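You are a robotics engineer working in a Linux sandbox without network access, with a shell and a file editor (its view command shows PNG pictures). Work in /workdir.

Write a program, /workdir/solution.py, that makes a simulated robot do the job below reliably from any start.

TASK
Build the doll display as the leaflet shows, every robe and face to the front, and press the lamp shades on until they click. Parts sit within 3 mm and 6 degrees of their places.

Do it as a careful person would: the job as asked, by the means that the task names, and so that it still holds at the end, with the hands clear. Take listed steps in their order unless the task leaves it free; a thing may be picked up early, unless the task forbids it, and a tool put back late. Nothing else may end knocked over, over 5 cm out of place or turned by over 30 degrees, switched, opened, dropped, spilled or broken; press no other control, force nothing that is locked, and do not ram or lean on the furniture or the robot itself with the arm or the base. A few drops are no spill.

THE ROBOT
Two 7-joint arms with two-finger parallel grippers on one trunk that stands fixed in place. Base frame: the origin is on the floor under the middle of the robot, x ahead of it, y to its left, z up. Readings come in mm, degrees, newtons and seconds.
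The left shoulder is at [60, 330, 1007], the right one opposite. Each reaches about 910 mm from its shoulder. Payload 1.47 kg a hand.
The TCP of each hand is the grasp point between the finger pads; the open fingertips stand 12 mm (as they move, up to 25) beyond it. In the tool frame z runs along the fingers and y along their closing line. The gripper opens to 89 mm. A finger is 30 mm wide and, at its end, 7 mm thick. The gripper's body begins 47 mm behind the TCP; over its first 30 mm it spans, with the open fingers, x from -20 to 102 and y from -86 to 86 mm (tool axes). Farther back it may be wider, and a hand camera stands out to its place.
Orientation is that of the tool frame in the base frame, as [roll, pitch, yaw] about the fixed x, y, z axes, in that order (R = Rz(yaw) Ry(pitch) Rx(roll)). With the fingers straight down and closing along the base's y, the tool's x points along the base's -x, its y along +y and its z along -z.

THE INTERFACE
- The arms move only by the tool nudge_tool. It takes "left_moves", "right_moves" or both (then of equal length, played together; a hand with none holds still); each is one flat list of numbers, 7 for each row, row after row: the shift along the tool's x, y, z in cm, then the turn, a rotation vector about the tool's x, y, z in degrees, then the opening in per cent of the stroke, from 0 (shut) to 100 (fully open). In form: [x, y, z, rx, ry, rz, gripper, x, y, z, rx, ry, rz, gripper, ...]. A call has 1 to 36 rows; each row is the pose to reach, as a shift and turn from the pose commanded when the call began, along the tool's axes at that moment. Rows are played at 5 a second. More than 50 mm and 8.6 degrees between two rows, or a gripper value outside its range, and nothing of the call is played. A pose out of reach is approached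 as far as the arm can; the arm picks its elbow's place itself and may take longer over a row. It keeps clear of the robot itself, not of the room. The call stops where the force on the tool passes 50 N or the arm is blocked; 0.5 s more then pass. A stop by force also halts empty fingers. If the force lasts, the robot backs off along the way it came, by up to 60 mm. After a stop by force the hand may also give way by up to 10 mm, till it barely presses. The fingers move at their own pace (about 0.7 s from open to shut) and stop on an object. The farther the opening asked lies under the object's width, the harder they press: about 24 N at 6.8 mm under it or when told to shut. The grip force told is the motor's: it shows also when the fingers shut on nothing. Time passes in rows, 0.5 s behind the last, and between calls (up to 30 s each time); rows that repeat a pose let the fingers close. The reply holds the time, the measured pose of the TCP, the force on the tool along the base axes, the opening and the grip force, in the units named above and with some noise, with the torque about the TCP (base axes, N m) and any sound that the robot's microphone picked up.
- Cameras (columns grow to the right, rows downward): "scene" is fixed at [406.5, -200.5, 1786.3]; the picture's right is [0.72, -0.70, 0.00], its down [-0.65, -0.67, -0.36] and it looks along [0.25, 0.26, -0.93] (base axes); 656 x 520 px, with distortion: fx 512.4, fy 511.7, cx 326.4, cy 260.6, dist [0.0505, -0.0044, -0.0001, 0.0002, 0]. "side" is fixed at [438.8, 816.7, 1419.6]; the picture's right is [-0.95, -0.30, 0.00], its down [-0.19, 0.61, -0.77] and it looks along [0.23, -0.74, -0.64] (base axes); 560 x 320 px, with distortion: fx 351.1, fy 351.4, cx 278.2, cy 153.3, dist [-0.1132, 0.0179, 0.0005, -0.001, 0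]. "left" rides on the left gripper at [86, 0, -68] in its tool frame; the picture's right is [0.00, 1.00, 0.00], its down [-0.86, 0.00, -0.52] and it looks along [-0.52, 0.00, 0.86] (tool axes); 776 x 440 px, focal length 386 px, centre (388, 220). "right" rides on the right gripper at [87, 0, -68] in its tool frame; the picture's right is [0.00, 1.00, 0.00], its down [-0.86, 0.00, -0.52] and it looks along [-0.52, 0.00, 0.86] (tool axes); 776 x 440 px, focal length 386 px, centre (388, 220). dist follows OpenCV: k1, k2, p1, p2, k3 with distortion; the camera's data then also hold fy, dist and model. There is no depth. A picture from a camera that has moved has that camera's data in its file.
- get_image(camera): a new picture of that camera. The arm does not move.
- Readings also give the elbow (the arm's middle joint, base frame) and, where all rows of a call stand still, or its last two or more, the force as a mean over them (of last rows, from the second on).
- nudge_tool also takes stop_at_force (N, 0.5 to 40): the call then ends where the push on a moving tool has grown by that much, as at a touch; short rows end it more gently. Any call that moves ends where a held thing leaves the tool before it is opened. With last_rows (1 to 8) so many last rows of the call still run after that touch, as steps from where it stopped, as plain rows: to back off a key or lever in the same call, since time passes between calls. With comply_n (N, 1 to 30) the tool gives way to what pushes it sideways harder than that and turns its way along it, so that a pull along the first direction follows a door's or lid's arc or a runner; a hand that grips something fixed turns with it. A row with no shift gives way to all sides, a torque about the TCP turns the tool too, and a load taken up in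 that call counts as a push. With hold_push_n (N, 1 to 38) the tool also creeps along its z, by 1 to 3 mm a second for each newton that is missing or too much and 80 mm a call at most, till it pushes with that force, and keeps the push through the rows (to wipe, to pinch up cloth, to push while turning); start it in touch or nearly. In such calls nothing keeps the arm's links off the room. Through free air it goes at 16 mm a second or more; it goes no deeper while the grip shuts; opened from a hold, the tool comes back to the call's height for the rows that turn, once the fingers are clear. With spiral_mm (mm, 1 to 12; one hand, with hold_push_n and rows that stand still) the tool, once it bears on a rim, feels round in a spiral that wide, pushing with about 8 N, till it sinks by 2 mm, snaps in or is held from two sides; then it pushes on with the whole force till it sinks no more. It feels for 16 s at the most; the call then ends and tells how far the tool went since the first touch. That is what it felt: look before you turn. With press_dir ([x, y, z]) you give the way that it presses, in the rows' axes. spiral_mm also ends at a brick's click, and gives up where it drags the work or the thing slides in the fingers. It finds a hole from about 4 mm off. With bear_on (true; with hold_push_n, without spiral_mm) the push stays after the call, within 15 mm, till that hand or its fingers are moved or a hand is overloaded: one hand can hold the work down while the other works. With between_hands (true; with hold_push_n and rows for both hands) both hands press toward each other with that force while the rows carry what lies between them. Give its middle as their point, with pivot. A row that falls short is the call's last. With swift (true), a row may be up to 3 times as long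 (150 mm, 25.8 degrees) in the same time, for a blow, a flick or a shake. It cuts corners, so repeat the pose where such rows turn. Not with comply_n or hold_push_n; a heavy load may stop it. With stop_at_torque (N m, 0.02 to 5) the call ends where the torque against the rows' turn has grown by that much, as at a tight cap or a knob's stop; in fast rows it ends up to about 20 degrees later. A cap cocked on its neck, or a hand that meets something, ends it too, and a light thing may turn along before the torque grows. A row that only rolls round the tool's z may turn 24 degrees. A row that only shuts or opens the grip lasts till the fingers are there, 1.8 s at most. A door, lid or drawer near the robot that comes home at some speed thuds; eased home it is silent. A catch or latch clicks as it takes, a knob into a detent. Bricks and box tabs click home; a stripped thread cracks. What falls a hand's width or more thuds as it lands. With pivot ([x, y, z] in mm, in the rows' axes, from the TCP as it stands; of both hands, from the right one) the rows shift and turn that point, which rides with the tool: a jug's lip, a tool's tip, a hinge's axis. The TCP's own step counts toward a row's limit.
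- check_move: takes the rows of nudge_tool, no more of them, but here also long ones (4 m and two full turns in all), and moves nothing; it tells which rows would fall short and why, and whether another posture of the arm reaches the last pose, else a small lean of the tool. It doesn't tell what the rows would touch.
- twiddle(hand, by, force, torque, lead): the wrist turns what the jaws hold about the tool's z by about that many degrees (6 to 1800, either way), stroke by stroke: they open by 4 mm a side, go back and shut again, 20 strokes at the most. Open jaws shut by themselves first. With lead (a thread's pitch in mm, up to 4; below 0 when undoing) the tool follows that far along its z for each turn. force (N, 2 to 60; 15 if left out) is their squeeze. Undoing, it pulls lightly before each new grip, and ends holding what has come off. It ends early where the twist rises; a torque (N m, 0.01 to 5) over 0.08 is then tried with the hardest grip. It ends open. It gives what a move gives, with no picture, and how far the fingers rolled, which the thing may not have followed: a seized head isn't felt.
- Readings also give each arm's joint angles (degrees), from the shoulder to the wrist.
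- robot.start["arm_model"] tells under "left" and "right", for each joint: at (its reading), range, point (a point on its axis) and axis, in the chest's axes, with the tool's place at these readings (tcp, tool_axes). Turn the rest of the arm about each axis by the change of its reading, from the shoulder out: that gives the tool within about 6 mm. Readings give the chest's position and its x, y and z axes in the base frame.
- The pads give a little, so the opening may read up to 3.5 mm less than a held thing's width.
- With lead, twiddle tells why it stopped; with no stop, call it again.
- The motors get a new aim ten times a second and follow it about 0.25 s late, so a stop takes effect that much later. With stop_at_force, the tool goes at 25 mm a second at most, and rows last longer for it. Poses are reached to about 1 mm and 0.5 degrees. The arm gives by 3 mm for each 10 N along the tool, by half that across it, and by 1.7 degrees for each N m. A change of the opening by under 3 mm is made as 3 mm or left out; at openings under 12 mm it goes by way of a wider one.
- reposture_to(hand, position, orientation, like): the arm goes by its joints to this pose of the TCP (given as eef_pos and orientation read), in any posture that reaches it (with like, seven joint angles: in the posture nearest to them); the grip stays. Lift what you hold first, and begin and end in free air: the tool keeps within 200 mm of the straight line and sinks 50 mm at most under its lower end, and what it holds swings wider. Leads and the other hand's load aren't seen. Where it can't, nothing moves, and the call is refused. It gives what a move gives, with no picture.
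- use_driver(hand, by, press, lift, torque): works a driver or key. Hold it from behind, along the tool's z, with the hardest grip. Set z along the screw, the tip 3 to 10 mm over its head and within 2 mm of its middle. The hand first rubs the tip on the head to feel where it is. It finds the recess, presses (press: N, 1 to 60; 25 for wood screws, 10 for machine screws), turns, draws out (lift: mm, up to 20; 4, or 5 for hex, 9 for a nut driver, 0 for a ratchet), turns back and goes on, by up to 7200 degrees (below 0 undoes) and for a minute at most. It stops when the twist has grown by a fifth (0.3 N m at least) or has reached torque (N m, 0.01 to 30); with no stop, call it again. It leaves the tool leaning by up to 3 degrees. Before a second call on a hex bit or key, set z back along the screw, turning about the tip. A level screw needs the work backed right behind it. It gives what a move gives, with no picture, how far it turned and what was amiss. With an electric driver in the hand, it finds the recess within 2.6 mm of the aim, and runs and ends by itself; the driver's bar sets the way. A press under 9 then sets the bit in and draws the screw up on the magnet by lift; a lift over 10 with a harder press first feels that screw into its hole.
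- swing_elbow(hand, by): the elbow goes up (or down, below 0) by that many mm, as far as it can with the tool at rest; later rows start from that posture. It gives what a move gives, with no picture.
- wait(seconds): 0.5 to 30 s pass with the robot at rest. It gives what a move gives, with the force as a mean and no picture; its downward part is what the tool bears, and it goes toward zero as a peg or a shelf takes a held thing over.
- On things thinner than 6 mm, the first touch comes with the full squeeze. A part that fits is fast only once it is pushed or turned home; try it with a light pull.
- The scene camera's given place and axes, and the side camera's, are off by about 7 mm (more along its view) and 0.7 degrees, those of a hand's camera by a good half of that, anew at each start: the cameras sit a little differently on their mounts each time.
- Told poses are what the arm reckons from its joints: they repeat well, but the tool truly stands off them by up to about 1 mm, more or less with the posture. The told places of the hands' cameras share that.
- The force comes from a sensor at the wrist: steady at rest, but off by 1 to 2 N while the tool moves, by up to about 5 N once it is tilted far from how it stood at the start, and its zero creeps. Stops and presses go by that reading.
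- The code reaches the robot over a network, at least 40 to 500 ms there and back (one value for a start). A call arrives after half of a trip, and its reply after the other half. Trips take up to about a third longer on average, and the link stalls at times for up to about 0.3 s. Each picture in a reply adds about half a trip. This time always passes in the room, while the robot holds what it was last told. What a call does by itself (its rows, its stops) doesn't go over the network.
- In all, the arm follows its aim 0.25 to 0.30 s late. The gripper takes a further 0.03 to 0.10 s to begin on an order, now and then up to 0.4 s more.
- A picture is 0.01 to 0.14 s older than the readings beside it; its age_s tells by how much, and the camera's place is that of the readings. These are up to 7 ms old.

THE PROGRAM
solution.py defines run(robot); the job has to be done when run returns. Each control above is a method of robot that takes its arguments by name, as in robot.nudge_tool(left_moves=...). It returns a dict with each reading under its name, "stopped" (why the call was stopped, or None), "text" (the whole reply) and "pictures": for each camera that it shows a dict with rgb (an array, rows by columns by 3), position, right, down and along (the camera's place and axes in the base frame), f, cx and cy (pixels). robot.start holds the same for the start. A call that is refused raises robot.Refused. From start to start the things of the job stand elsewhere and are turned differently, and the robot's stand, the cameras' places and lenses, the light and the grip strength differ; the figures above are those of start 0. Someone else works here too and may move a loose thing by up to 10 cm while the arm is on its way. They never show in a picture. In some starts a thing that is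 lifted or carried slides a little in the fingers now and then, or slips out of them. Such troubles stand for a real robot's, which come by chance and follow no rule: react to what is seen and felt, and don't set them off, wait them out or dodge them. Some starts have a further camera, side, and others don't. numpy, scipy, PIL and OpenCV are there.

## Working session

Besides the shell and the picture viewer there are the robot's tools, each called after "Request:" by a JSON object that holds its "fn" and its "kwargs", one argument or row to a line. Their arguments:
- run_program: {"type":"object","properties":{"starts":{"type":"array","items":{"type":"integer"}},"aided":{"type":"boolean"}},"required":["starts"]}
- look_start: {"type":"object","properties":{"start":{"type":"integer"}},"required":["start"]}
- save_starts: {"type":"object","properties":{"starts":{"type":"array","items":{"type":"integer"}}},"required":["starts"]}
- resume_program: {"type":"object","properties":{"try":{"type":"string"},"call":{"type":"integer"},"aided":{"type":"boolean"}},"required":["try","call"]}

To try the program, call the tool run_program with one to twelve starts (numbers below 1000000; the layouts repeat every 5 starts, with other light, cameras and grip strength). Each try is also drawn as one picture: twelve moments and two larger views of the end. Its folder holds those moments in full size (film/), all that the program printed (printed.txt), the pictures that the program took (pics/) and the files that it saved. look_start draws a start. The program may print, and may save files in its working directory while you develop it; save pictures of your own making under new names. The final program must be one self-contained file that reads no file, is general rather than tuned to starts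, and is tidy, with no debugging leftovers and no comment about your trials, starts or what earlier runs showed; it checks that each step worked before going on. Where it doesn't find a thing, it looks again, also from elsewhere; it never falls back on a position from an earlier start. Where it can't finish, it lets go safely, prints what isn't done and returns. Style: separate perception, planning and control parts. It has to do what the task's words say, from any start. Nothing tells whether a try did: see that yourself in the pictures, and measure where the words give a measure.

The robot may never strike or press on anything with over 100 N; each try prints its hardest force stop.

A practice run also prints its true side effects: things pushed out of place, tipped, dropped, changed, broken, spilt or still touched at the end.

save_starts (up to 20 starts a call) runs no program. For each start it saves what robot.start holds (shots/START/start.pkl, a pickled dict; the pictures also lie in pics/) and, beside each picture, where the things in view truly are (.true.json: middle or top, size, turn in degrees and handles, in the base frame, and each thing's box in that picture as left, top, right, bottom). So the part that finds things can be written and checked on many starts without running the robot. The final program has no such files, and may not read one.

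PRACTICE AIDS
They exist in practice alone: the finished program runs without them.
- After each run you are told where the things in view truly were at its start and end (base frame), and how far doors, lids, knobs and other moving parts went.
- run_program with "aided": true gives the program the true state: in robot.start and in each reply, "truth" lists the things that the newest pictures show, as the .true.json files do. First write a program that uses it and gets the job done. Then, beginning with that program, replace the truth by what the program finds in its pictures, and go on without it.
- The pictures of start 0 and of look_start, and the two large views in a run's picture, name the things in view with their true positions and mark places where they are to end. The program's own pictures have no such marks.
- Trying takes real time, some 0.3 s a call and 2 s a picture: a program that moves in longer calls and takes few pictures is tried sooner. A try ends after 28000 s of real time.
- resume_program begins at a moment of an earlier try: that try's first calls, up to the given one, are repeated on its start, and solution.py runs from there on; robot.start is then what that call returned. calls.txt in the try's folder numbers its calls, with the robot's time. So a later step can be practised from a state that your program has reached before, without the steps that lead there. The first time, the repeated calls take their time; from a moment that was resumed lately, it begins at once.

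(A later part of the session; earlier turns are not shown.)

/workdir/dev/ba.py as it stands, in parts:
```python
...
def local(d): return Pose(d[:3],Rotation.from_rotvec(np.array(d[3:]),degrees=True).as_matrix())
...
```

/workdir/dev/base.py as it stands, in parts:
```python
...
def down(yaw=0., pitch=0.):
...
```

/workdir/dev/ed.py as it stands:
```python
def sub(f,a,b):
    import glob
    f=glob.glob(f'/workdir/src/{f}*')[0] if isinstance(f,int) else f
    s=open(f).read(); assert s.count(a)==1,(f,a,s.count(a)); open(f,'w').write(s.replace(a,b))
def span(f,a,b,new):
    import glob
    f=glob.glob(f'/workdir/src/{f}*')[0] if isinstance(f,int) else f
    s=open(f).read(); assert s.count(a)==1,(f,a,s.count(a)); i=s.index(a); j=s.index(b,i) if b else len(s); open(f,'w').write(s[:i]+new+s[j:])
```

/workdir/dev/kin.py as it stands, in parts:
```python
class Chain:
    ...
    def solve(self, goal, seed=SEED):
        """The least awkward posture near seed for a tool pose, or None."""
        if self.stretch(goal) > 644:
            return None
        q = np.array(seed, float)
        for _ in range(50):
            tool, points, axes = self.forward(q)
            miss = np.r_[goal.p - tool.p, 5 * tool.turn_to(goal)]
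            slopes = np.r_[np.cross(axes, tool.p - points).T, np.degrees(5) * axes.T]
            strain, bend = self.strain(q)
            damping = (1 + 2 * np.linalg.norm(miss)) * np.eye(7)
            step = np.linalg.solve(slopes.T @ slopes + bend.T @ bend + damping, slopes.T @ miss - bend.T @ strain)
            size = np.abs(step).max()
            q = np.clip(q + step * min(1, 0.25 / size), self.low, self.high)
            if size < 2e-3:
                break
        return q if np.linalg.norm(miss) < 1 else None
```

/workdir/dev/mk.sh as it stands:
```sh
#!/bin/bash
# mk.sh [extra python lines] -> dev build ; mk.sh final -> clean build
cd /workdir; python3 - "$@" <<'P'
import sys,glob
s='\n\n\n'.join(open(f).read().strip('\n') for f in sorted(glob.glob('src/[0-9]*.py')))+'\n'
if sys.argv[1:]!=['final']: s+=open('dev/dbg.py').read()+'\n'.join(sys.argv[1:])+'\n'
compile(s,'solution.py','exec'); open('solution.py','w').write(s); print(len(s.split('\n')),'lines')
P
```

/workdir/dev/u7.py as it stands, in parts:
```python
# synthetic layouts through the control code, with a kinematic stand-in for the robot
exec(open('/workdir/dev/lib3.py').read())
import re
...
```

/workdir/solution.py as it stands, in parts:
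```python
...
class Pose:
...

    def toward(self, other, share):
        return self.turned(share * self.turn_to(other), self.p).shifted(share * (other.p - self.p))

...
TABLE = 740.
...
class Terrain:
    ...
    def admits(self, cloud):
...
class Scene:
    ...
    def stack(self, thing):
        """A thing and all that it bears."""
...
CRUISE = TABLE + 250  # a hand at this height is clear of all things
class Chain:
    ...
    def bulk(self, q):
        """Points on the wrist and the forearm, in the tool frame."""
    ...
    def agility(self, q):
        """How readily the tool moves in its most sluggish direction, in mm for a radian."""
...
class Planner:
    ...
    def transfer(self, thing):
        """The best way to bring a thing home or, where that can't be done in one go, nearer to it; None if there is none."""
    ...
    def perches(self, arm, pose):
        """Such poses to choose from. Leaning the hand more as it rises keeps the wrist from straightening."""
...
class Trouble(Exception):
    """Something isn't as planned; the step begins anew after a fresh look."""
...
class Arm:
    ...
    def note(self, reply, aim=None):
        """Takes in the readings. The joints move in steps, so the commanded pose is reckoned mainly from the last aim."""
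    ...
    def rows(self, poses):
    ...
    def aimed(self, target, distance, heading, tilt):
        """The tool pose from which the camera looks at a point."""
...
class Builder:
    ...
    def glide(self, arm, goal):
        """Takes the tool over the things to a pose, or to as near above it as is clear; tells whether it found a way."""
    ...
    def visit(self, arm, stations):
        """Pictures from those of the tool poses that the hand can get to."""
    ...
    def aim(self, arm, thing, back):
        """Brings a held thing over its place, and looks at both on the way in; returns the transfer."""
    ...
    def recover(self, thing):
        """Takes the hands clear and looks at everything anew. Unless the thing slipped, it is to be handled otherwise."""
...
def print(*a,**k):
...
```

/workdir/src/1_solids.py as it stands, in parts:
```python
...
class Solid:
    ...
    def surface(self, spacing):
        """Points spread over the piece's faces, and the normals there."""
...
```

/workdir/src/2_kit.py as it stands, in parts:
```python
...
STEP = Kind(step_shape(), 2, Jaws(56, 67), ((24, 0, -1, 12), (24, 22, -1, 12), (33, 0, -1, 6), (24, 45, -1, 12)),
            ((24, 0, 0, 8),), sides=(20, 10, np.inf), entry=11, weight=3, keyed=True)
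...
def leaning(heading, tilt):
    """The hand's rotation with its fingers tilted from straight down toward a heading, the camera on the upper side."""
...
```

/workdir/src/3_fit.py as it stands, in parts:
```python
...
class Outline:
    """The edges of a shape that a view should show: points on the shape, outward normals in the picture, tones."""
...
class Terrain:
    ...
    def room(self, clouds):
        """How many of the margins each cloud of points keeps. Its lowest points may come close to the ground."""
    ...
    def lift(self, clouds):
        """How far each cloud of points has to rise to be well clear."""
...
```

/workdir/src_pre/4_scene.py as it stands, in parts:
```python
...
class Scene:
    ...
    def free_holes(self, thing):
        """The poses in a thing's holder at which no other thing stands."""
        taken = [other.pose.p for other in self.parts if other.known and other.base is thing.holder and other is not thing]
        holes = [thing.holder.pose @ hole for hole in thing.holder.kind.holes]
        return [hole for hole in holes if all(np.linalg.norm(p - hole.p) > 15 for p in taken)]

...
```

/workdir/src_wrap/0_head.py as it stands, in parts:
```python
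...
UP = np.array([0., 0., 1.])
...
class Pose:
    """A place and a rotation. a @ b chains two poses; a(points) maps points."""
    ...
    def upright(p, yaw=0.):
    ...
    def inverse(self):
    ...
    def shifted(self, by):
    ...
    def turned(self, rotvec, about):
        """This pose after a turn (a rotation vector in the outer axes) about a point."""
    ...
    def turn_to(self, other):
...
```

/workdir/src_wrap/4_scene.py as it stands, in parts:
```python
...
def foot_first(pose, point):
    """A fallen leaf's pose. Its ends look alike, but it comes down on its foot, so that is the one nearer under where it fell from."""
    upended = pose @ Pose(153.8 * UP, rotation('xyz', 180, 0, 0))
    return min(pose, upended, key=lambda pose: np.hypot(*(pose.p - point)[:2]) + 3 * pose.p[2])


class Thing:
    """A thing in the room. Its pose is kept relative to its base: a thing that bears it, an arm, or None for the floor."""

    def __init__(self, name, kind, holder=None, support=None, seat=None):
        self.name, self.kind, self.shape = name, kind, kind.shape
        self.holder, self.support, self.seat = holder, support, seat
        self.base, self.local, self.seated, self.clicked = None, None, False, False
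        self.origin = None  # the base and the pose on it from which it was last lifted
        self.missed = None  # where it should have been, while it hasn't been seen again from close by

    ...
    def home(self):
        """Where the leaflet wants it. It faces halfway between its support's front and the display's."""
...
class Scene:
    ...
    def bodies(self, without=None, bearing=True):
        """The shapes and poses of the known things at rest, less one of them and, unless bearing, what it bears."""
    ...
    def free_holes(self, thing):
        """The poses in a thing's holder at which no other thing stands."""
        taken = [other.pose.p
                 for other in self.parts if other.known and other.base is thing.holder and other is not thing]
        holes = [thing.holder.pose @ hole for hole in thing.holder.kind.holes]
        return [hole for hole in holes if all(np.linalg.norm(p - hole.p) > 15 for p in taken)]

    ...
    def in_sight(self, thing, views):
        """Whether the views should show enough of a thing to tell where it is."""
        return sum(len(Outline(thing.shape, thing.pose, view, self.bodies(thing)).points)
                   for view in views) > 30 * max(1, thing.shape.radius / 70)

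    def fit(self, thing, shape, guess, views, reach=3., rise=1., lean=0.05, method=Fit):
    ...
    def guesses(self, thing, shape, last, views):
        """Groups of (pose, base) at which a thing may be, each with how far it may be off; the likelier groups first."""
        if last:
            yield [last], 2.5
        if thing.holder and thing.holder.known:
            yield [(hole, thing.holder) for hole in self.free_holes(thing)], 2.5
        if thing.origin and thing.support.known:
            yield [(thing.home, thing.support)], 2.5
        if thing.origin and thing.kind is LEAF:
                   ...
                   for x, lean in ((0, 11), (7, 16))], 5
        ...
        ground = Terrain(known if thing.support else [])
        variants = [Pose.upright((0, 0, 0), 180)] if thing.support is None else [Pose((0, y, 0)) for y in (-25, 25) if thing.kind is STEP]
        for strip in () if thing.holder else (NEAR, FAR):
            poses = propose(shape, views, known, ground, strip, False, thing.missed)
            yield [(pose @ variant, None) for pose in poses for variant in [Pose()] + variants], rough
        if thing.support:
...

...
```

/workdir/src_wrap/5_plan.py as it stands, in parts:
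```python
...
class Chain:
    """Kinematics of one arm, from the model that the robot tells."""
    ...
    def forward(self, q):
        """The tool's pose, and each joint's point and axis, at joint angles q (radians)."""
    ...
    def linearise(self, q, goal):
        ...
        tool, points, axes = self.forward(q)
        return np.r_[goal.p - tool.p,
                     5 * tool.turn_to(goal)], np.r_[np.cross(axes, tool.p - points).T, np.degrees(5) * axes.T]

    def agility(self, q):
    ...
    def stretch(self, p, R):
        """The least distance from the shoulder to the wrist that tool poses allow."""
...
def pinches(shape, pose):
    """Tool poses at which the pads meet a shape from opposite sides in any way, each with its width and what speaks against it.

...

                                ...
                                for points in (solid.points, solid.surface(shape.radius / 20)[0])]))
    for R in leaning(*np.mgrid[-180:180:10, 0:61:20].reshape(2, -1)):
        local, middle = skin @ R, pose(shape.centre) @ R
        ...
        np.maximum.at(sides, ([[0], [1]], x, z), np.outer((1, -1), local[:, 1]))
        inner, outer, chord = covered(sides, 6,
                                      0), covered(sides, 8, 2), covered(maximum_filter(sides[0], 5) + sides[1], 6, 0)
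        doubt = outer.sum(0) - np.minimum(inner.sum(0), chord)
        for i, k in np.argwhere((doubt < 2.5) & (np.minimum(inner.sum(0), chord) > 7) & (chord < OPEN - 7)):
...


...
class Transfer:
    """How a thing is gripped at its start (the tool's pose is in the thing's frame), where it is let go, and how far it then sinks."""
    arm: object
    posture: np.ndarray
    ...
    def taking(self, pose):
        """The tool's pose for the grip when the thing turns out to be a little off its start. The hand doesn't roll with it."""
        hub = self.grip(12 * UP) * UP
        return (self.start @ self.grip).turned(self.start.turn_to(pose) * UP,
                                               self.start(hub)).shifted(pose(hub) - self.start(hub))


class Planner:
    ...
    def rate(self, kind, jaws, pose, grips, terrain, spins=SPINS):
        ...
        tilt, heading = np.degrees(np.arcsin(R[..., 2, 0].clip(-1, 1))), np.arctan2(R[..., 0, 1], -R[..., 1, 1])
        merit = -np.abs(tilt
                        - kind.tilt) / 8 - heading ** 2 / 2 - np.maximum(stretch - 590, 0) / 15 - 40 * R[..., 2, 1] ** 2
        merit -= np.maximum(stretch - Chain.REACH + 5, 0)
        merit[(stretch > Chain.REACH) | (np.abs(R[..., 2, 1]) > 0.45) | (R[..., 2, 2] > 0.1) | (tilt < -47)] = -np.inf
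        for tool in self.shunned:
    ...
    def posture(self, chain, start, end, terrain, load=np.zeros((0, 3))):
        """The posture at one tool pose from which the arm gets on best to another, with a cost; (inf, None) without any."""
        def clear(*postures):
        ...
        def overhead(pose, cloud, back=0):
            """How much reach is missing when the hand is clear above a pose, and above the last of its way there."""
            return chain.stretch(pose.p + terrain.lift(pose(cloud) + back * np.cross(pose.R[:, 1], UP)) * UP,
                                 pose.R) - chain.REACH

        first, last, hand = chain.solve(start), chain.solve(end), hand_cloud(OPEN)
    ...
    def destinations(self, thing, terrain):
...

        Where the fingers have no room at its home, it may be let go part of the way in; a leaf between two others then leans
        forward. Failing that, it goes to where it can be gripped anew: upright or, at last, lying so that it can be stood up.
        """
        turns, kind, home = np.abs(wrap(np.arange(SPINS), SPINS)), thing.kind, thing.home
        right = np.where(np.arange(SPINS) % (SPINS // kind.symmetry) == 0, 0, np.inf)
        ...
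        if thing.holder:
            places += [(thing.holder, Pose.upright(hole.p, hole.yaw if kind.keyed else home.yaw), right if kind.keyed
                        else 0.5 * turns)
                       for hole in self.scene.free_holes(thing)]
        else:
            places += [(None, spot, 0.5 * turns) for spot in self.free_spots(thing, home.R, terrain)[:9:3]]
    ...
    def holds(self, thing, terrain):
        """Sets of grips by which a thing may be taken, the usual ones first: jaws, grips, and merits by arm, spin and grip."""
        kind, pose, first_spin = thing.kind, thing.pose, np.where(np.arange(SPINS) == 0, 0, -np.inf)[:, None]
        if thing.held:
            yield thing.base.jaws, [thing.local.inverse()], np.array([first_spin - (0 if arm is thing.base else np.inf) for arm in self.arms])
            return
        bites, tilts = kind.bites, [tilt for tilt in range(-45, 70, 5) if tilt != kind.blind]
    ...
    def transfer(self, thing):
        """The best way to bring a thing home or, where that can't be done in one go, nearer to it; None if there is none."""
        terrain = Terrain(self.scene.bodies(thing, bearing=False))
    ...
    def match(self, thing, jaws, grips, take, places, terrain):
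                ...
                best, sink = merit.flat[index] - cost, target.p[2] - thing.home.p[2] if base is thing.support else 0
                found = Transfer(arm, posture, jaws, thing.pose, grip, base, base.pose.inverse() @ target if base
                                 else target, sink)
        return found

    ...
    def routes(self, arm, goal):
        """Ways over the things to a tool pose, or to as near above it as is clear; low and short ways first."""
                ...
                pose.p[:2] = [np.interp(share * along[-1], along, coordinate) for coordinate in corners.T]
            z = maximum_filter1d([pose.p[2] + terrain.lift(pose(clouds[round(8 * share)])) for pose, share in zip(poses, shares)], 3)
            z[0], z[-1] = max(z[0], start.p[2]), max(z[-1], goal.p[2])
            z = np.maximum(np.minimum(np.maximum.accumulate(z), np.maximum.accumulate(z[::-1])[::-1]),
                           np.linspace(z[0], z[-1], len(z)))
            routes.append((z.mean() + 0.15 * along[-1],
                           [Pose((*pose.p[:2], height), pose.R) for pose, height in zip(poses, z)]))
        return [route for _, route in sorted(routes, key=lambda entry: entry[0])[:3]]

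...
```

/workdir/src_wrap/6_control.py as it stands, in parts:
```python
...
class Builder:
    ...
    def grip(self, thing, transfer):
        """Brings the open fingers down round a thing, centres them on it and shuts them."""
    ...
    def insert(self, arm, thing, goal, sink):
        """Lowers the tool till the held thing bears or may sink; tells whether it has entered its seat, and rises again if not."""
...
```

```bash
cd /workdir; cat > /tmp/t4.py <<'E'
import sys; sys.path.insert(0,'/workdir/dev')
from ed import *
sub(4,'''    """A fallen leaf's pose. Its ends look alike, but it comes down on its foot, so that is the one nearer under where it fell from."""
''','''    """The pose of a leaf that fell from a point. Its ends look alike, but it comes down on its foot."""
''')
sub(4,"A thing in the room. Its pose is kept relative to its base: a thing that bears it, an arm, or None for the floor.","A thing in the room. Its pose is kept relative to its base: a thing that bears it, an arm, or None.")
sub(4,'''        taken = [other.pose.p
                 for other in self.parts if other.known and other.base is thing.holder and other is not thing]
''','''        taken = [other.pose.p for other in self.parts
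                 if other.known and other.base is thing.holder and other is not thing]
''')
sub(4,'''        return sum(len(Outline(thing.shape, thing.pose, view, self.bodies(thing)).points)
                   for view in views) > 30 * max(1, thing.shape.radius / 70)
''','''        samples = sum(len(Outline(thing.shape, thing.pose, view, self.bodies(thing)).points) for view in views)
        return samples > 30 * max(1, thing.shape.radius / 70)
''')
sub(4,"Groups of (pose, base) at which a thing may be, each with how far it may be off; the likelier groups first.","Groups of (pose, base) at which a thing may be, each with how far it may be off; the likelier first.")
sub(4,'''        variants = [Pose.upright((0, 0, 0), 180)] if thing.support is None else [Pose((0, y, 0)) for y in (-25, 25) if thing.kind is STEP]
''','''        variants = [Pose()] + [Pose((0, y, 0)) for y in (-25, 25) if thing.kind is STEP]
        variants += [] if thing.support else [Pose.upright((0, 0, 0), 180)]
''')
sub(4,"for variant in [Pose()] + variants]","for variant in variants]")

sub(5,'''        return np.r_[goal.p - tool.p,
                     5 * tool.turn_to(goal)], np.r_[np.cross(axes, tool.p - points).T, np.degrees(5) * axes.T]
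''','''        miss = np.r_[goal.p - tool.p, 5 * tool.turn_to(goal)]
        return miss, np.r_[np.cross(axes, tool.p - points).T, np.degrees(5) * axes.T]
''')
span(5,'''    """Tool poses at which the pads meet a shape''','''    for R in leaning(*np.mgrid''','''    """Tool poses at which the pads meet a shape from opposite sides in any way, each with its width and a cost.

    The shape's two sides are mapped in cells of 2 mm. Pads that are a little off must meet much the same width.
    """
    def covered(sides, half, lag):
        reached = np.maximum.accumulate(maximum_filter1d(sides, 2 * half + 1, axis=-2), axis=-1)
        return reached[..., ::2, lag:lag + sides.shape[-1] - 2]

    skin = pose(np.concatenate([points for solid in shape.solids
                                for points in (solid.points, solid.surface(shape.radius / 20)[0])]))
''')
sub(5,'''        inner, outer, chord = covered(sides, 6,
                                      0), covered(sides, 8, 2), covered(maximum_filter(sides[0], 5) + sides[1], 6, 0)
''','''        inner, outer = covered(sides, 6, 0), covered(sides, 8, 2)
        chord = covered(maximum_filter(sides[0], 5) + sides[1], 6, 0)
''')
sub(5,'''    """How a thing is gripped at its start (the tool's pose is in the thing's frame), where it is let go, and how far it then sinks."""
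''','''    """How a thing is gripped (the tool's pose in the thing's frame), where it is let go, and how far it then sinks."""
''')
sub(5,'''        """The tool's pose for the grip when the thing turns out to be a little off its start. The hand doesn't roll with it."""
        hub = self.grip(12 * UP) * UP
        return (self.start @ self.grip).turned(self.start.turn_to(pose) * UP,
                                               self.start(hub)).shifted(pose(hub) - self.start(hub))
''','''        """The tool's pose for the grip when the thing is a little off its start. The hand doesn't roll with it."""
        hub, planned = self.grip(12 * UP) * UP, self.start @ self.grip
        return planned.turned(self.start.turn_to(pose) * UP, self.start(hub)).shifted(pose(hub) - self.start(hub))
''')
sub(5,'''        merit = -np.abs(tilt
                        - kind.tilt) / 8 - heading ** 2 / 2 - np.maximum(stretch - 590, 0) / 15 - 40 * R[..., 2, 1] ** 2
        merit -= np.maximum(stretch - Chain.REACH + 5, 0)
''','''        merit = -np.maximum(stretch - 590, 0) / 15 - np.maximum(stretch - Chain.REACH + 5, 0)
        merit -= np.abs(tilt - kind.tilt) / 8 + heading ** 2 / 2 + 40 * R[..., 2, 1] ** 2
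''')
sub(5,"The posture at one tool pose from which the arm gets on best to another, with a cost; (inf, None) without any.","A cost, and the posture at one tool pose from which the arm gets on best to another; or (inf, None).")
sub(5,'''            return chain.stretch(pose.p + terrain.lift(pose(cloud) + back * np.cross(pose.R[:, 1], UP)) * UP,
                                 pose.R) - chain.REACH
''','''            lift = terrain.lift(pose(cloud) + back * np.cross(pose.R[:, 1], UP))
            return chain.stretch(pose.p + lift * UP, pose.R) - chain.REACH
''')
sub(5,'''        Where the fingers have no room at its home, it may be let go part of the way in; a leaf between two others then leans
        forward. Failing that, it goes to where it can be gripped anew: upright or, at last, lying so that it can be stood up.
''','''        Where the fingers have no room at its home, it may be let go part of the way in; a leaf between two others
        then leans forward. Failing that, it goes to where it can be gripped anew: upright or, at last, lying so
        that it can be stood up.
''')
sub(5,'''            places += [(thing.holder, Pose.upright(hole.p, hole.yaw if kind.keyed else home.yaw), right if kind.keyed
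                        else 0.5 * turns)
                       for hole in self.scene.free_holes(thing)]
''','''            for hole in self.scene.free_holes(thing):
                yaw, costs = (hole.yaw, right) if kind.keyed else (home.yaw, 0.5 * turns)
                places.append((thing.holder, Pose.upright(hole.p, yaw), costs))
''')
sub(5,"Sets of grips by which a thing may be taken, the usual ones first: jaws, grips, and merits by arm, spin and grip.","Sets of grips for a thing, the usual ones first: jaws, grips, and merits by arm, spin and grip.")
sub(5,'''            yield thing.base.jaws, [thing.local.inverse()], np.array([first_spin - (0 if arm is thing.base else np.inf) for arm in self.arms])
''','''            merit = np.array([first_spin - (0 if arm is thing.base else np.inf) for arm in self.arms])
            yield thing.base.jaws, [thing.local.inverse()], merit
''')
sub(5,"The best way to bring a thing home or, where that can't be done in one go, nearer to it; None if there is none.","The best way to bring a thing home or, where that can't be done in one go, nearer to it; or None.")
sub(5,'''                found = Transfer(arm, posture, jaws, thing.pose, grip, base, base.pose.inverse() @ target if base
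                                 else target, sink)
''','''                local = base.pose.inverse() @ target if base else target
                found = Transfer(arm, posture, jaws, thing.pose, grip, base, local, sink)
''')
sub(5,'''            z = maximum_filter1d([pose.p[2] + terrain.lift(pose(clouds[round(8 * share)])) for pose, share in zip(poses, shares)], 3)
''','''            z = maximum_filter1d([pose.p[2] + terrain.lift(pose(clouds[round(8 * share)]))
                                  for pose, share in zip(poses, shares)], 3)
''')
sub(5,'''            routes.append((z.mean() + 0.15 * along[-1],
                           [Pose((*pose.p[:2], height), pose.R) for pose, height in zip(poses, z)]))
''','''            route = [Pose((*pose.p[:2], height), pose.R) for pose, height in zip(poses, z)]
            routes.append((z.mean() + 0.15 * along[-1], route))
''')
E
python3 /tmp/t4.py; cat src/6_control.py
```

```text
# ------------------------------------------------------------------------------------------------ control

class Trouble(Exception):
    """Something isn't as planned; the step begins anew after a fresh look."""


def told_camera(picture):
    return Pose(picture['position'],
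                Rotation.from_matrix(np.c_[picture['right'], picture['down'], picture['along']]).as_matrix())


class Arm:
    """One arm with its gripper and its camera."""

    def __init__(self, robot, hand):
        self.robot, self.hand, self.side = robot, hand, 1 if hand == 'left' else -1
        self.chain, self.opening, self.jaws, self.snapped = Chain(robot.start, hand), OPEN, None, False
        self.note(robot.start)
        self.mount = self.pose.inverse() @ told_camera(robot.start['pictures'][hand])
        self.parking = Pose((450, 400 * self.side, 1080), leaning(0, 20))

    def note(self, reply, aim=None):
        """Takes in the readings. The joints move in steps, so the commanded pose is reckoned mainly from the last aim."""
        self.pose = Pose(reply[f'{self.hand}_eef_pos'], rotation('xyz', *reply[f'{self.hand}_orientation']))
        self.width, self.force = reply[f'{self.hand}_width'], np.array(reply[f'{self.hand}_contact_force'])
        self.joints = np.radians(reply[f'{self.hand}_joint angles'])
        self.snapped |= 'snap' in reply['text']
        reached = aim and not reply['stopped'] and np.linalg.norm(aim.p - self.pose.p) < 2.5 and np.linalg.norm(aim.turn_to(self.pose)) < 1
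        self.commanded = aim.toward(self.pose, 0.3) if reached else self.pose
        return reply

    @property
    def gripping(self):
        """Whether the fingers stand as far apart as their load is wide."""
        return abs(self.width - self.jaws.shut) < 4

    def rows(self, poses):
        steps = [self.commanded.inverse() @ pose for pose in poses]
        rows = [[*step.p / 10, *Pose().turn_to(step), 100 * min(1, self.opening / OPEN)] for step in steps]
        return {f'{self.hand}_moves': np.ravel(rows).tolist()}

    def can_follow(self, poses):
        poses = poses[::-1][::1 + len(poses) // 30][::-1]
        return 'every row is in reach' in self.robot.check_move(**self.rows(poses))['text']

    def move(self, *goals, pace=30, rest=1, **options):
        """Goes straight from goal to goal, by pace mm a row at most; returns the last reply."""
        poses = [self.commanded]
        for goal in goals:
            last = poses[-1]
            count = int(max(np.linalg.norm(goal.p - last.p) / pace, np.linalg.norm(last.turn_to(goal)) / 6)) + 1
            poses += [last.toward(goal, (k + 1) / count) for k in range(count)]
        poses = poses[1:] + poses[-1:] * rest
        for first in range(0, len(poses), 36):
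            some = poses[first:first + 36]
            reply = self.note(self.robot.nudge_tool(**self.rows(some), **options), some[-1])
            if reply['stopped']:
                break
        return reply

    def set_fingers(self, opening):
        self.opening = opening
        self.move(rest=3)

    def swing_to(self, goal, q):
        """Goes to a pose by the joints, into a posture like q; tells whether it could."""
        try:
            orientation = Rotation.from_matrix(goal.R).as_euler('xyz', degrees=True)
            self.note(self.robot.reposture_to(hand=self.hand, position=goal.p.tolist(),
                                              orientation=orientation.tolist(),
                                              like=np.degrees(q).tolist()), goal)
        except self.robot.Refused:
            return False
        return True

    def aimed(self, target, distance, heading, tilt):
        """The tool pose from which the camera looks at a point."""
        camera = Pose(R=leaning(heading, tilt)) @ self.mount
        return Pose(target - distance * camera.R[:, 2] - camera.p, leaning(heading, tilt))

    def look(self):
        return View(self.robot.get_image(camera=self.hand)['pictures'][self.hand], self.pose, self.mount, self.width)


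class Builder:
    """Carries out the leaflet's steps and checks each of them."""
    # Where the left hand's camera looks to see its half of the table: x, y, distance, heading and tilt.
    STATIONS = [(590, 400, 400, 0, 31), (760, 380, 400, 10, 45), (620, 280, 390, -10, 52), (560, 150, 400, -15, 31),
                (720, 40, 360, -65, 35), (740, 100, 380, 5, 55)]
    # The same for a look at the display, with a point in the dais's frame.
    CLOSE_UPS = [((0, 70, 60), 260, -25, 60), ((0, -10, 60), 260, 0, 62), ((0, -70, 60), 260, 10, 60),
                 ((50, 0, 120), 220, -10, 40)]
    # The left hand's headings and tilts for a close look from several sides, the most telling first.
    SIDES = [(0, 60), (-75, 55), (0, 25), (60, 55), (-110, 45), (-40, 40), (30, 50), (0, 45), (-40, 65)]
    PROBES = np.r_[np.zeros((2, 3)), ring(1.2, 0, count=4)[:-1], ring(2.2, 0, count=6)[:-1]]

    def __init__(self, robot):
        self.arms, self.scene = [Arm(robot, hand) for hand in ('left', 'right')], Scene()
        self.planner, self.attempts, self.searches = Planner(self.scene, self.arms), Counter(), 0

    # -- moving about

    def glide(self, arm, goal):
        """Takes the tool over the things to a pose, or to as near above it as is clear; tells whether it found a way."""
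        if np.linalg.norm(goal.p - arm.pose.p) < 3 and np.linalg.norm(arm.pose.turn_to(goal)) < 2:
            return True
        route = next(filter(arm.can_follow, self.planner.routes(arm, goal)), None)
        stopped = route and arm.move(*route)['stopped']
        if stopped:
            raise Trouble(stopped)
        return bool(route)

    def swing(self, arm, goal, posture):
        """Rises clear of everything and goes by the joints to above a pose, ready to come down in a posture."""
        if arm.pose.p[2] < CRUISE - 10 and not any(self.glide(arm, perch)
                                                   for perch in self.planner.perches(arm, arm.pose)):
            return
        goal, posture = self.planner.approach(arm, goal, posture)
        for share in (0.5, 0.3, 0.3):
            if arm.swing_to(goal, posture):
                break
            between = arm.joints + share * (posture - arm.joints)
            arm.swing_to(self.planner.aloft(arm, arm.chain.forward(between)[0]), between)

    def park(self, arm):
        if np.linalg.norm(arm.pose.p - arm.parking.p) > 20 or np.linalg.norm(arm.pose.turn_to(arm.parking)) > 10:
            self.swing(arm, arm.parking, None)
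            if np.linalg.norm(arm.pose.p - arm.parking.p) > 20:
                self.glide(arm, arm.parking)

    def travel(self, arm, goal, posture=None, below=0):
        """Like glide, from anywhere, with the other arm out of the way.

        It arrives in an agile posture, or one like the given, in which the forearm has room to go so much below the goal.
        """
        self.park(self.arms[1 - self.arms.index(arm)])
        chain, terrain = arm.chain, Terrain(self.scene.bodies())
        arrival, wanted = chain.follow(arm.joints, goal), chain.follow(posture, goal)
        if wanted is None:
            wanted = chain.solve(goal)
        suits = arrival is not None
        if suits and wanted is not None and np.abs(arrival - wanted).max() > 0.05:
            alike = np.abs(arrival - wanted).max() < 0.25 or (posture is None and chain.agility(arrival) > 0.5 * chain.agility(wanted))
            suits = alike and terrain.admits(goal(chain.bulk(arrival)) - below * UP)
        if not (suits and self.glide(arm, goal)):
            self.swing(arm, goal, wanted)
            if not self.glide(arm, goal):
                raise Trouble('the hand found no way')

    # -- looking round

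    def visit(self, arm, stations):
        """Pictures from those of the tool poses that the hand can get to."""
        arm.opening, views = OPEN, []
        for station in stations:
            with suppress(Trouble):
                self.travel(arm, station, arm.chain.solve(station))
                arm.move()
                views.append(arm.look())
        return views

    def tour(self, arm):
        """Pictures of a hand's half of the table; each new search takes them from somewhere else."""
        shift, turn = (((0, 0), 0), ((30, 50), 25), ((-20, -50), -20))[self.searches % 3]
        return self.visit(arm, [arm.aimed(np.r_[(np.add(place, shift)) * (1, arm.side), TABLE], distance, (heading + turn) * arm.side, tilt)
                                for *place, distance, heading, tilt in self.STATIONS])

    def circle(self, point):
        """Close pictures of the spot under a point from several sides, by the free hand that gets to most of them."""
        def stations(arm):
            poses = [arm.aimed(np.r_[point[:2], TABLE + 25], 250, heading * arm.side, tilt)
                     for heading, tilt in self.SIDES]
            return [pose for pose in poses if arm.chain.solve(pose) is not None][:4]

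        arms = [arm for arm in self.arms if not self.scene.held_by(arm)]
        arm = max(arms, key=lambda arm: len(stations(arm)) + arm.side * point[1] / 500)
        return self.visit(arm, stations(arm))

    def calibrate(self, arm):
        """Finds out how the camera sits on the hand; returns the pictures taken for it."""
        views = self.tour(arm)
        hand_view, dais = fingers_view(views), self.scene.dais
        arm.mount = hand_view.camera
        if self.scene.find(dais, [view.remounted(arm.mount) for view in views]):
            near = self.scene.best_views(dais.shape, dais.pose, [view.remounted(arm.mount) for view in views], 6)
            arm.mount = MountFit(hand_view, dais.shape, dais.pose, near).mount
        return [view.remounted(arm.mount) for view in views]

    def inspect(self):
        """Looks the display over. What bears something and has no front can't have shifted by itself."""
        arm, dais = self.arms[0], self.scene.dais
        views = self.visit(arm, [arm.aimed(dais.pose(point), *way) for point, *way in self.CLOSE_UPS])
        for thing in [dais] + [part for part in self.scene.parts if part.kind.symmetry == 1
                               or len(self.scene.stack(part)) == 1]:
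            if not self.scene.confirm(thing, views) and not self.scene.find(thing, views):
                thing.seated = False

    # -- handling

    def sight(self, thing, views, **slack):
        if not self.scene.track(thing, views, **slack):
            self.scene.respin(thing, views)
            if not self.scene.track(thing, views, **slack):
                thing.miss()
                raise Trouble(f"the {thing.name} isn't where it was")
        thing.missed = None

    def check_hold(self, arm, thing):
        if not arm.gripping:
            thing.miss()
            raise Trouble("it isn't in the fingers")

    def plan(self, thing, back=False):
        if back:
            return Transfer(thing.base, None, thing.base.jaws, thing.pose, thing.local.inverse(), *thing.origin)
        transfer = self.planner.transfer(thing)
        if transfer is None:
            raise Trouble('no grip suits it')
        return transfer

    def hover(self, thing):
        """Brings a hand over a thing, ready to take it, and looks at it from there; returns the transfer."""
        transfer = self.plan(thing)
        for _ in range(3):
            arm, before = transfer.arm, thing.pose
            goal = before @ transfer.grip
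            arm.jaws, arm.opening, below = transfer.jaws, transfer.jaws.open, thing.top + 35 - goal.p[2]
            self.travel(arm, goal.shifted(below * UP), transfer.posture, below)
            views = [arm.look()]
            self.scene.respin(thing, views)
            self.sight(thing, views)
            if np.linalg.norm(thing.pose.p - before.p) < 4 and np.linalg.norm(before.turn_to(thing.pose)) < 8:
                return transfer
            transfer = self.plan(thing)
        raise Trouble("it can't be made out")

    def grip(self, thing, transfer):
        """Brings the open fingers down round a thing, centres them on it and shuts them."""
        arm, goal = transfer.arm, transfer.taking(thing.pose)
        arm.move(goal.shifted((thing.top + 28 - goal.p[2]) * UP))
        arm.move(goal, pace=5, stop_at_force=3)
        if arm.pose.p[2] > goal.p[2] + 2.5:
            raise Trouble('the fingers met something')
        self.sight(thing, [arm.look()], reach=1.5, rise=0.3)
        arm.move(transfer.taking(thing.pose), rest=3)
        arm.snapped, unloaded = False, arm.force[2]
        arm.set_fingers(0)
        self.check_hold(arm, thing)
        return unloaded

    def pick(self, thing, transfer):
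        """Grips a thing, rights it so that it doesn't bind in its seat, and lifts it. The weight tells if the seat comes along."""
        arm, unloaded = transfer.arm, self.grip(thing, transfer)
        base, pose = thing.base, thing.pose
        righted = arm.commanded.turned((pose.tilt < 10) * np.degrees(np.cross(pose.R[:, 2], UP)),
                                       pose(thing.kind.entry / 2 * UP))
        thing.origin = base, thing.local
        thing.put(pose, arm)
        reply = arm.move(righted, righted.shifted((thing.kind.entry + 8) * UP), pace=4, rest=3, stop_at_force=15)
        self.check_hold(arm, thing)
        if base and (reply['stopped']
                     or unloaded - arm.force[2] > sum(part.kind.weight for part in self.scene.stack(thing)) + 0.7):
            arm.move(righted, pace=2, stop_at_force=5)
            arm.set_fingers(arm.jaws.open)
            thing.put(pose, base)
            raise Trouble("it didn't come free")
        thing.clicked = False

    def sight_held(self, arm, thing):
        view = arm.look()
        self.check_hold(arm, thing)
        if not self.scene.track_held(thing, view):
            self.scene.respin(thing, [view])
            if not self.scene.track_held(thing, view):
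                raise Trouble("it can't be made out in the fingers")
        view.riders += self.scene.load(thing, thing.pose)
        return view

    def aim(self, arm, thing, back):
        """Brings a held thing over its place, and looks at both on the way in; returns the transfer."""
        transfer, views = self.plan(thing, back), []
        for _ in range(5):
            below = thing.kind.entry - transfer.sink + 6
            goal = (transfer.target @ transfer.grip).shifted(below * UP)
            self.travel(arm, goal if views else goal.shifted(40 * np.cross(goal.R[:, 1], UP)), below=below)
            if views:
                arm.move(goal, pace=5, stop_at_force=3)
            views.append(self.sight_held(arm, thing))
            if transfer.base and self.scene.in_sight(transfer.base, views):
                self.sight(transfer.base, views)
            transfer = self.plan(thing, back)
            way = goal.inverse() @ (transfer.target
                                    @ transfer.grip).shifted((thing.kind.entry - transfer.sink + 6) * UP)
            distance = np.linalg.norm(way.p) + np.linalg.norm(Pose().turn_to(way))
            if distance > 40:
                views = []
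            elif distance < 6 and len(views) > 1:
                return transfer
        raise Trouble("it can't be lined up with its place")

    def place(self, thing, back=False):
        """Carries a held thing to its place, or back, and sets it down. Where it meets a rim, it tries again close by."""
        arm = thing.base
        self.sight_held(arm, thing)
        for offset in self.PROBES:
            transfer = self.aim(arm, thing, back)
            if self.insert(arm, thing, (transfer.target @ transfer.grip).shifted(offset), transfer.sink):
                break
        else:
            raise Trouble("it didn't go in")
        self.check_hold(arm, thing)
        thing.put(Pose.upright(thing.home.p, thing.pose.yaw) if transfer.sink > 1 else thing.pose, transfer.base)
        self.release(arm, thing)

    def insert(self, arm, thing, goal, sink):
        """Lowers the tool till the held thing bears or may sink; tells whether it has entered its seat, and rises again if not."""
        entry = thing.kind.entry - sink
        arm.move(Pose((*goal.p[:2], arm.commanded.p[2]), goal.R), goal.shifted((entry + 4) * UP), pace=3)
        arm.move(goal.shifted(-12 * UP) if sink < 1 else goal, pace=1.2, stop_at_force=6)
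        if arm.pose.p[2] < goal.p[2] + max(2, entry - min(4, thing.kind.entry / 2)):
            return True
        arm.move(arm.pose.shifted(8 * UP), pace=4)
        return False

    def click(self, arm, shade):
        """Pushes a gripped shade down, harder and harder till it snaps. Under load the tool yields forward, so it aims a little back."""
        start = arm.commanded
        way = start.R.T @ (0.12 * np.cross(start.R[:, 1], UP) - UP)
        for force in (16, 20, 24, 28):
            if not arm.snapped:
                arm.move(rest=10, hold_push_n=force, press_dir=unit(way).tolist())
        shade.clicked |= arm.snapped
        arm.move(start.shifted(-1.5 * arm.snapped * UP), pace=3)

    def release(self, arm, thing):
        if thing.kind is SHADE and thing.entered:
            self.click(arm, thing)
        self.withdraw(arm, thing)

    def withdraw(self, arm, thing):
        """Opens the fingers, rises and looks how a thing stands."""
        arm.set_fingers(arm.jaws.open)
        arm.move(Pose((*arm.commanded.p[:2], thing.top + 35), arm.commanded.R), pace=10)
        self.check_stand(thing, [arm.look()])

    def check_stand(self, thing, views):
        """Measures whether a thing leans. A leaf's foot is bound to its slot, and its neighbours may have been brushed."""
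        if thing.kind is not LEAF or thing.base is None:
            return self.sight(thing, views, lean=3)
        self.sight(thing, views, reach=0.5, rise=0.05)
        for other in self.scene.parts:
            if other.kind is LEAF and other.entered and 0 < np.linalg.norm(other.pose.p - thing.pose.p) < 100:
                self.scene.track(other, views, reach=0.2, rise=0.05)

    def touch_up(self, thing):
        """With the shut fingers, pushes the top of a tipped leaf back over its foot, or presses a part that sticks lightly home."""
        upper = max(self.scene.stack(thing), key=lambda part: part.top)
        crest, aimed = upper.shape.height * UP, upper.home(upper.shape.height * UP)
        arm, posture, touch = self.planner.touch(aimed)
        arm.jaws, arm.opening = upper.kind.jaws, upper.kind.jaws.open
        self.travel(arm, touch.shifted(30 * UP), posture, 30)
        self.check_stand(thing, [arm.look()])
        if thing.done and thing.pose.tilt < UPRIGHT / 2:
            return
        arm.set_fingers(0)
        if thing.kind is LEAF and thing.seated:
            overhang = (thing.pose(crest) - thing.home(crest)) * (1, 1, 0)
            end = touch.shifted(thing.home(crest) - aimed + 8 * unit(overhang) - 4 * UP)
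            start = end.shifted(overhang + 4 * unit(overhang))
            arm.move(start.shifted(30 * UP), start, pace=5, stop_at_force=4)
            arm.move(end, pace=0.8, rest=3, stop_at_force=4)
        else:
            touch = touch.shifted(upper.pose(crest) - aimed)
            arm.move(touch.shifted(25 * UP), touch.shifted(-(thing.kind.entry + 6) * UP), pace=1.5, stop_at_force=4)
        arm.move(arm.commanded.shifted(30 * UP), pace=5)
        thing.put(Pose.upright(thing.home.p, thing.pose.yaw), thing.base)
        self.withdraw(arm, thing)

    def put_back(self, thing):
        """Returns a held thing to where it was taken from; by feel alone if it can't be done by sight."""
        with suppress(Trouble):
            self.place(thing, back=True)
        if thing.held:
            arm, transfer = thing.base, self.plan(thing, back=True)
            goal = transfer.target @ transfer.grip
            self.travel(arm, goal.shifted(30 * UP))
            arm.move(goal.shifted(-15 * UP), pace=1.5, stop_at_force=5)
            thing.put(thing.pose, transfer.base)
            self.withdraw(arm, thing)

    # -- the job

    def next_part(self):
        """The first part that isn't done. One that is in its seat and just doesn't get any better is passed over."""
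        return next((thing for thing in self.scene.parts if not thing.done and not (thing.entered and self.attempts[thing] >= 9)), None)

    def advance(self, thing):
        """Does what a part needs next."""
        for other in self.scene.parts:
            if other.held and other is not thing:
                self.put_back(other)
        for needed in thing, thing.support:
            if not needed.known:
                raise Trouble(f"the {needed.name} wasn't seen")
        if thing.held:
            return self.place(thing) if self.attempts[thing] % 3 else self.put_back(thing)
        if thing.entered and thing.kind is not SHADE and (not thing.seated or thing.pose.tilt > UPRIGHT):
            return self.touch_up(thing)
        transfer = self.hover(thing)
        if thing.done:
            return
        if thing.entered and thing.kind is SHADE:
            self.grip(thing, transfer)
            return self.release(transfer.arm, thing)
        self.pick(thing, transfer)
        self.place(thing)

    def recover(self, thing):
        """Takes the hands clear and looks at everything anew. Unless the thing slipped, it is to be handled otherwise."""
        for arm in self.arms:
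            held = self.scene.held_by(arm)
            if held and not arm.gripping:
                held.miss()
            if not self.scene.held_by(arm):
                arm.set_fingers(min(OPEN, arm.width + 8) if arm.opening == 0 else arm.opening)
                arm.move(arm.commanded.shifted(np.clip(TABLE + 130 - arm.pose.p[2], 0, 60) * UP), pace=5,
                         stop_at_force=8)
        if thing.known:
            self.planner.shun()
        self.survey([view for arm in self.arms if not self.scene.held_by(arm) for view in self.tour(arm)])
        self.searches += 1

    def survey(self, views):
        """Brings the scene up to date, with close looks at where things were missed and at those that lie about."""
        missed = {thing: thing.missed for thing in self.scene.parts if thing.missed is not None}
        views = views + [view for point in missed.values() for view in self.circle(point)]
        self.scene.update(views)
        for thing in self.scene.parts:
            if thing.known and thing.base is None and not thing.seated and np.linalg.norm(thing.middle - missed.get(thing, 0)) > 60:
                self.scene.find(thing, views + self.circle(thing.middle))

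    def begin(self):
        self.survey([view for arm in self.arms for view in self.calibrate(arm)])

    def assemble(self):
        """Works through the leaflet; tells whether it got to the end."""
        while thing := self.next_part():
            if self.attempts[thing] >= 14:
                return False
            self.attempts[thing] += 1
            try:
                self.advance(thing)
            except Trouble as trouble:
                print(f'{thing.name}: {trouble}')
                self.recover(thing)
        return True

    def build(self):
        self.begin()
        for _ in range(3):
            if not self.assemble():
                break
            self.inspect()
            if not self.next_part():
                break
        for thing in self.scene.parts:
            if thing.held:
                with suppress(Trouble):
                    self.put_back(thing)
            if not thing.done:
                print(f'Not done: {thing.name}')
        for arm in self.arms:
            with suppress(Trouble):
                self.park(arm)


def run(robot):
    Builder(robot).build()
```

```bash
cd /workdir; cat > /tmp/t6.py <<'E'
import sys; sys.path.insert(0,'/workdir/dev')
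from ed import *
sub(6,'''    return Pose(picture['position'],
                Rotation.from_matrix(np.c_[picture['right'], picture['down'], picture['along']]).as_matrix())
''','''    axes = np.c_[picture['right'], picture['down'], picture['along']]
    return Pose(picture['position'], Rotation.from_matrix(axes).as_matrix())
''')
sub(6,"Takes in the readings. The joints move in steps, so the commanded pose is reckoned mainly from the last aim.","Takes in the readings. The joints move in steps, so the commanded pose is reckoned mainly from the aim.")
sub(6,'''        reached = aim and not reply['stopped'] and np.linalg.norm(aim.p - self.pose.p) < 2.5 and np.linalg.norm(aim.turn_to(self.pose)) < 1
''','''        reached = aim and not reply['stopped'] and aim.near(self.pose, 2.5, 1)
''')
sub(0,'''    def toward(self, other, share):''','''    def near(self, other, distance, angle):
        return np.linalg.norm(other.p - self.p) < distance and np.linalg.norm(self.turn_to(other)) < angle

    def toward(self, other, share):''')
sub(6,"        if np.linalg.norm(goal.p - arm.pose.p) < 3 and np.linalg.norm(arm.pose.turn_to(goal)) < 2:","        if arm.pose.near(goal, 3, 2):")
sub(6,"        if np.linalg.norm(arm.pose.p - arm.parking.p) > 20 or np.linalg.norm(arm.pose.turn_to(arm.parking)) > 10:","        if not arm.pose.near(arm.parking, 20, 10):")
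sub(6,"            if np.linalg.norm(thing.pose.p - before.p) < 4 and np.linalg.norm(before.turn_to(thing.pose)) < 8:","            if before.near(thing.pose, 4, 8):")
sub(6,'''            reply = self.note(self.robot.nudge_tool(**self.rows(some), **options), some[-1])
''','''            try:
                reply = self.note(self.robot.nudge_tool(**self.rows(some), **options), some[-1])
            except self.robot.Refused as refusal:
                raise Trouble(f'a move was refused: {refusal}') from refusal
''')
sub(6,'''        return 'every row is in reach' in self.robot.check_move(**self.rows(poses))['text']
''','''        try:
            return 'every row is in reach' in self.robot.check_move(**self.rows(poses))['text']
        except self.robot.Refused:
            return False
''')
sub(6,'''        try:
            orientation = Rotation.from_matrix(goal.R).as_euler('xyz', degrees=True)
            self.note(self.robot.reposture_to(hand=self.hand, position=goal.p.tolist(),
                                              orientation=orientation.tolist(),
                                              like=np.degrees(q).tolist()), goal)
''','''        orientation = Rotation.from_matrix(goal.R).as_euler('xyz', degrees=True).tolist()
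        try:
            self.note(self.robot.reposture_to(hand=self.hand, position=goal.p.tolist(), orientation=orientation,
                                              like=np.degrees(q).tolist()), goal)
''')
sub(6,"Takes the tool over the things to a pose, or to as near above it as is clear; tells whether it found a way.","Takes the tool over the things to a pose, or to as near above it as is clear; tells whether it could.")
sub(6,'''        if arm.pose.p[2] < CRUISE - 10 and not any(self.glide(arm, perch)
                                                   for perch in self.planner.perches(arm, arm.pose)):
            return
''','''        low = arm.pose.p[2] < CRUISE - 10
        if low and not any(self.glide(arm, perch) for perch in self.planner.perches(arm, arm.pose)):
            return
''')
sub(6,"It arrives in an agile posture, or one like the given, in which the forearm has room to go so much below the goal.","It arrives in an agile posture, or one like the given, in which the forearm has room to go so much lower.")
sub(6,'''            alike = np.abs(arrival - wanted).max() < 0.25 or (posture is None and chain.agility(arrival) > 0.5 * chain.agility(wanted))
            suits = alike and terrain.admits(goal(chain.bulk(arrival)) - below * UP)
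''','''            alike = np.abs(arrival - wanted).max() < 0.25
            agile = posture is None and chain.agility(arrival) > 0.5 * chain.agility(wanted)
            suits = (alike or agile) and terrain.admits(goal(chain.bulk(arrival)) - below * UP)
''')
sub(6,'''        shift, turn = (((0, 0), 0), ((30, 50), 25), ((-20, -50), -20))[self.searches % 3]
        return self.visit(arm, [arm.aimed(np.r_[(np.add(place, shift)) * (1, arm.side), TABLE], distance, (heading + turn) * arm.side, tilt)
                                for *place, distance, heading, tilt in self.STATIONS])
''','''        stations = np.add(self.STATIONS, self.SHIFTS[self.searches % 3]) * (1, arm.side, 1, arm.side, 1)
        return self.visit(arm, [arm.aimed(np.array([x, y, TABLE]), *way) for x, y, *way in stations])
''')
sub(6,'''    # The same for a look at the display''','''    SHIFTS = [(0, 0, 0, 0, 0), (30, 50, 0, 25, 0), (-20, -50, 0, -20, 0)]
    # The same for a look at the display''')
sub(6,'''        for thing in [dais] + [part for part in self.scene.parts if part.kind.symmetry == 1
                               or len(self.scene.stack(part)) == 1]:
''','''        parts = [part for part in self.scene.parts if part.kind.symmetry == 1 or len(self.scene.stack(part)) == 1]
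        for thing in [dais] + parts:
''')
sub(6,"Grips a thing, rights it so that it doesn't bind in its seat, and lifts it. The weight tells if the seat comes along.","Grips a thing, rights it so that it doesn't bind, and lifts it. The weight tells if its base comes along.")
sub(6,'''        righted = arm.commanded.turned((pose.tilt < 10) * np.degrees(np.cross(pose.R[:, 2], UP)),
                                       pose(thing.kind.entry / 2 * UP))
''','''        lean = (pose.tilt < 10) * np.degrees(np.cross(UP, pose.R[:, 2]))
        righted = arm.commanded.turned(-lean, pose(thing.kind.entry / 2 * UP))
''')
sub(6,'''        if base and (reply['stopped']
                     or unloaded - arm.force[2] > sum(part.kind.weight for part in self.scene.stack(thing)) + 0.7):
''','''        weight = sum(part.kind.weight for part in self.scene.stack(thing))
        if base and (reply['stopped'] or unloaded - arm.force[2] > weight + 0.7):
''')
sub(6,'''            way = goal.inverse() @ (transfer.target
                                    @ transfer.grip).shifted((thing.kind.entry - transfer.sink + 6) * UP)
            distance = np.linalg.norm(way.p) + np.linalg.norm(Pose().turn_to(way))
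''','''            anew = (transfer.target @ transfer.grip).shifted((thing.kind.entry - transfer.sink + 6) * UP)
            distance = np.linalg.norm(anew.p - goal.p) + np.linalg.norm(goal.turn_to(anew))
''')
sub(6,"Carries a held thing to its place, or back, and sets it down. Where it meets a rim, it tries again close by.","Carries a held thing to its place, or back, and sets it down. On meeting a rim it tries again close by.")
sub(6,"Lowers the tool till the held thing bears or may sink; tells whether it has entered its seat, and rises again if not.","Lowers a held thing till it bears or may sink; tells whether it entered its seat, and rises again if not.")
sub(6,"Pushes a gripped shade down, harder and harder till it snaps. Under load the tool yields forward, so it aims a little back.","Pushes a gripped shade down ever harder till it snaps; a little backward, as the tool yields forward.")
sub(6,"Measures whether a thing leans. A leaf's foot is bound to its slot, and its neighbours may have been brushed.","Measures whether a thing leans. A leaf's foot is bound to its slot; its neighbours may have been brushed.")
sub(6,"With the shut fingers, pushes the top of a tipped leaf back over its foot, or presses a part that sticks lightly home.","With shut fingers, pushes a tipped leaf's top back over its foot, or presses a part that sticks home.")
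sub(6,'''        return next((thing for thing in self.scene.parts if not thing.done and not (thing.entered and self.attempts[thing] >= 9)), None)
''','''        undone = [thing for thing in self.scene.parts if not thing.done]
        return next((thing for thing in undone if not thing.entered or self.attempts[thing] < 9), None)
''')
sub(6,"Takes the hands clear and looks at everything anew. Unless the thing slipped, it is to be handled otherwise.","Takes the hands clear and looks at everything anew. Unless the thing slipped, it gets another grip.")
sub(6,'''            if thing.known and thing.base is None and not thing.seated and np.linalg.norm(thing.middle - missed.get(thing, 0)) > 60:
''','''            fallen = thing.known and thing.base is None and not thing.seated
            if fallen and np.linalg.norm(thing.middle - missed.get(thing, 0)) > 60:
''')
sub(6,'''                self.recover(thing)
        return True''','''                with suppress(Trouble):
                    self.recover(thing)
        return True''')
E
python3 /tmp/t6.py; awk 'length>120{print substr(FILENAME,5,1)":"FNR":"$0}' src/*.py; dev/mk.sh final; python3 - <<'P'
import ast,re,collections
s=open('/workdir/solution.py').read(); t=ast.parse(s)
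names=collections.Counter(re.findall(r'[A-Za-z_]\w*',s))
defs=set()
for n in ast.walk(t):
    if isinstance(n,(ast.FunctionDef,ast.ClassDef)): defs.add(n.name)
    if isinstance(n,ast.alias): defs.add(n.asname or n.name)
    if isinstance(n,ast.Name) and isinstance(n.ctx,ast.Store): defs.add(n.id)
    if isinstance(n,ast.Attribute) and isinstance(n.ctx,ast.Store): defs.add(n.attr)
    if isinstance(n,ast.arg): defs.add(n.arg)
loads=collections.Counter()
for n in ast.walk(t):
    if isinstance(n,ast.Name) and isinstance(n.ctx,ast.Load): loads[n.id]+=1
    if isinstance(n,ast.Attribute) and isinstance(n.ctx,ast.Load): loads[n.attr]+=1
print([d for d in defs if not loads[d]])
# per-function unused locals/args
for f in ast.walk(t):
    if isinstance(f,ast.FunctionDef):
        st={n.id for n in ast.walk(f) if isinstance(n,ast.Name) and isinstance(n.ctx,ast.Store)}|{a.arg for a in f.args.args}
        ld={n.id for n in ast.walk(f) if isinstance(n,ast.Name) and isinstance(n.ctx,ast.Load)}
        u=st-ld-{'_','self'}
        if u: print(f.name,u)
# undefined globals
import builtins
glob={n for n in defs}|set(dir(builtins))
print([n.id for n in ast.walk(t) if isinstance(n,ast.Name) and n.id not in glob])
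P
```

```text
2084 lines
['__matmul__', '_', '__call__', '__init__', 'run']
['refusal', 'refusal', 'trouble']
```

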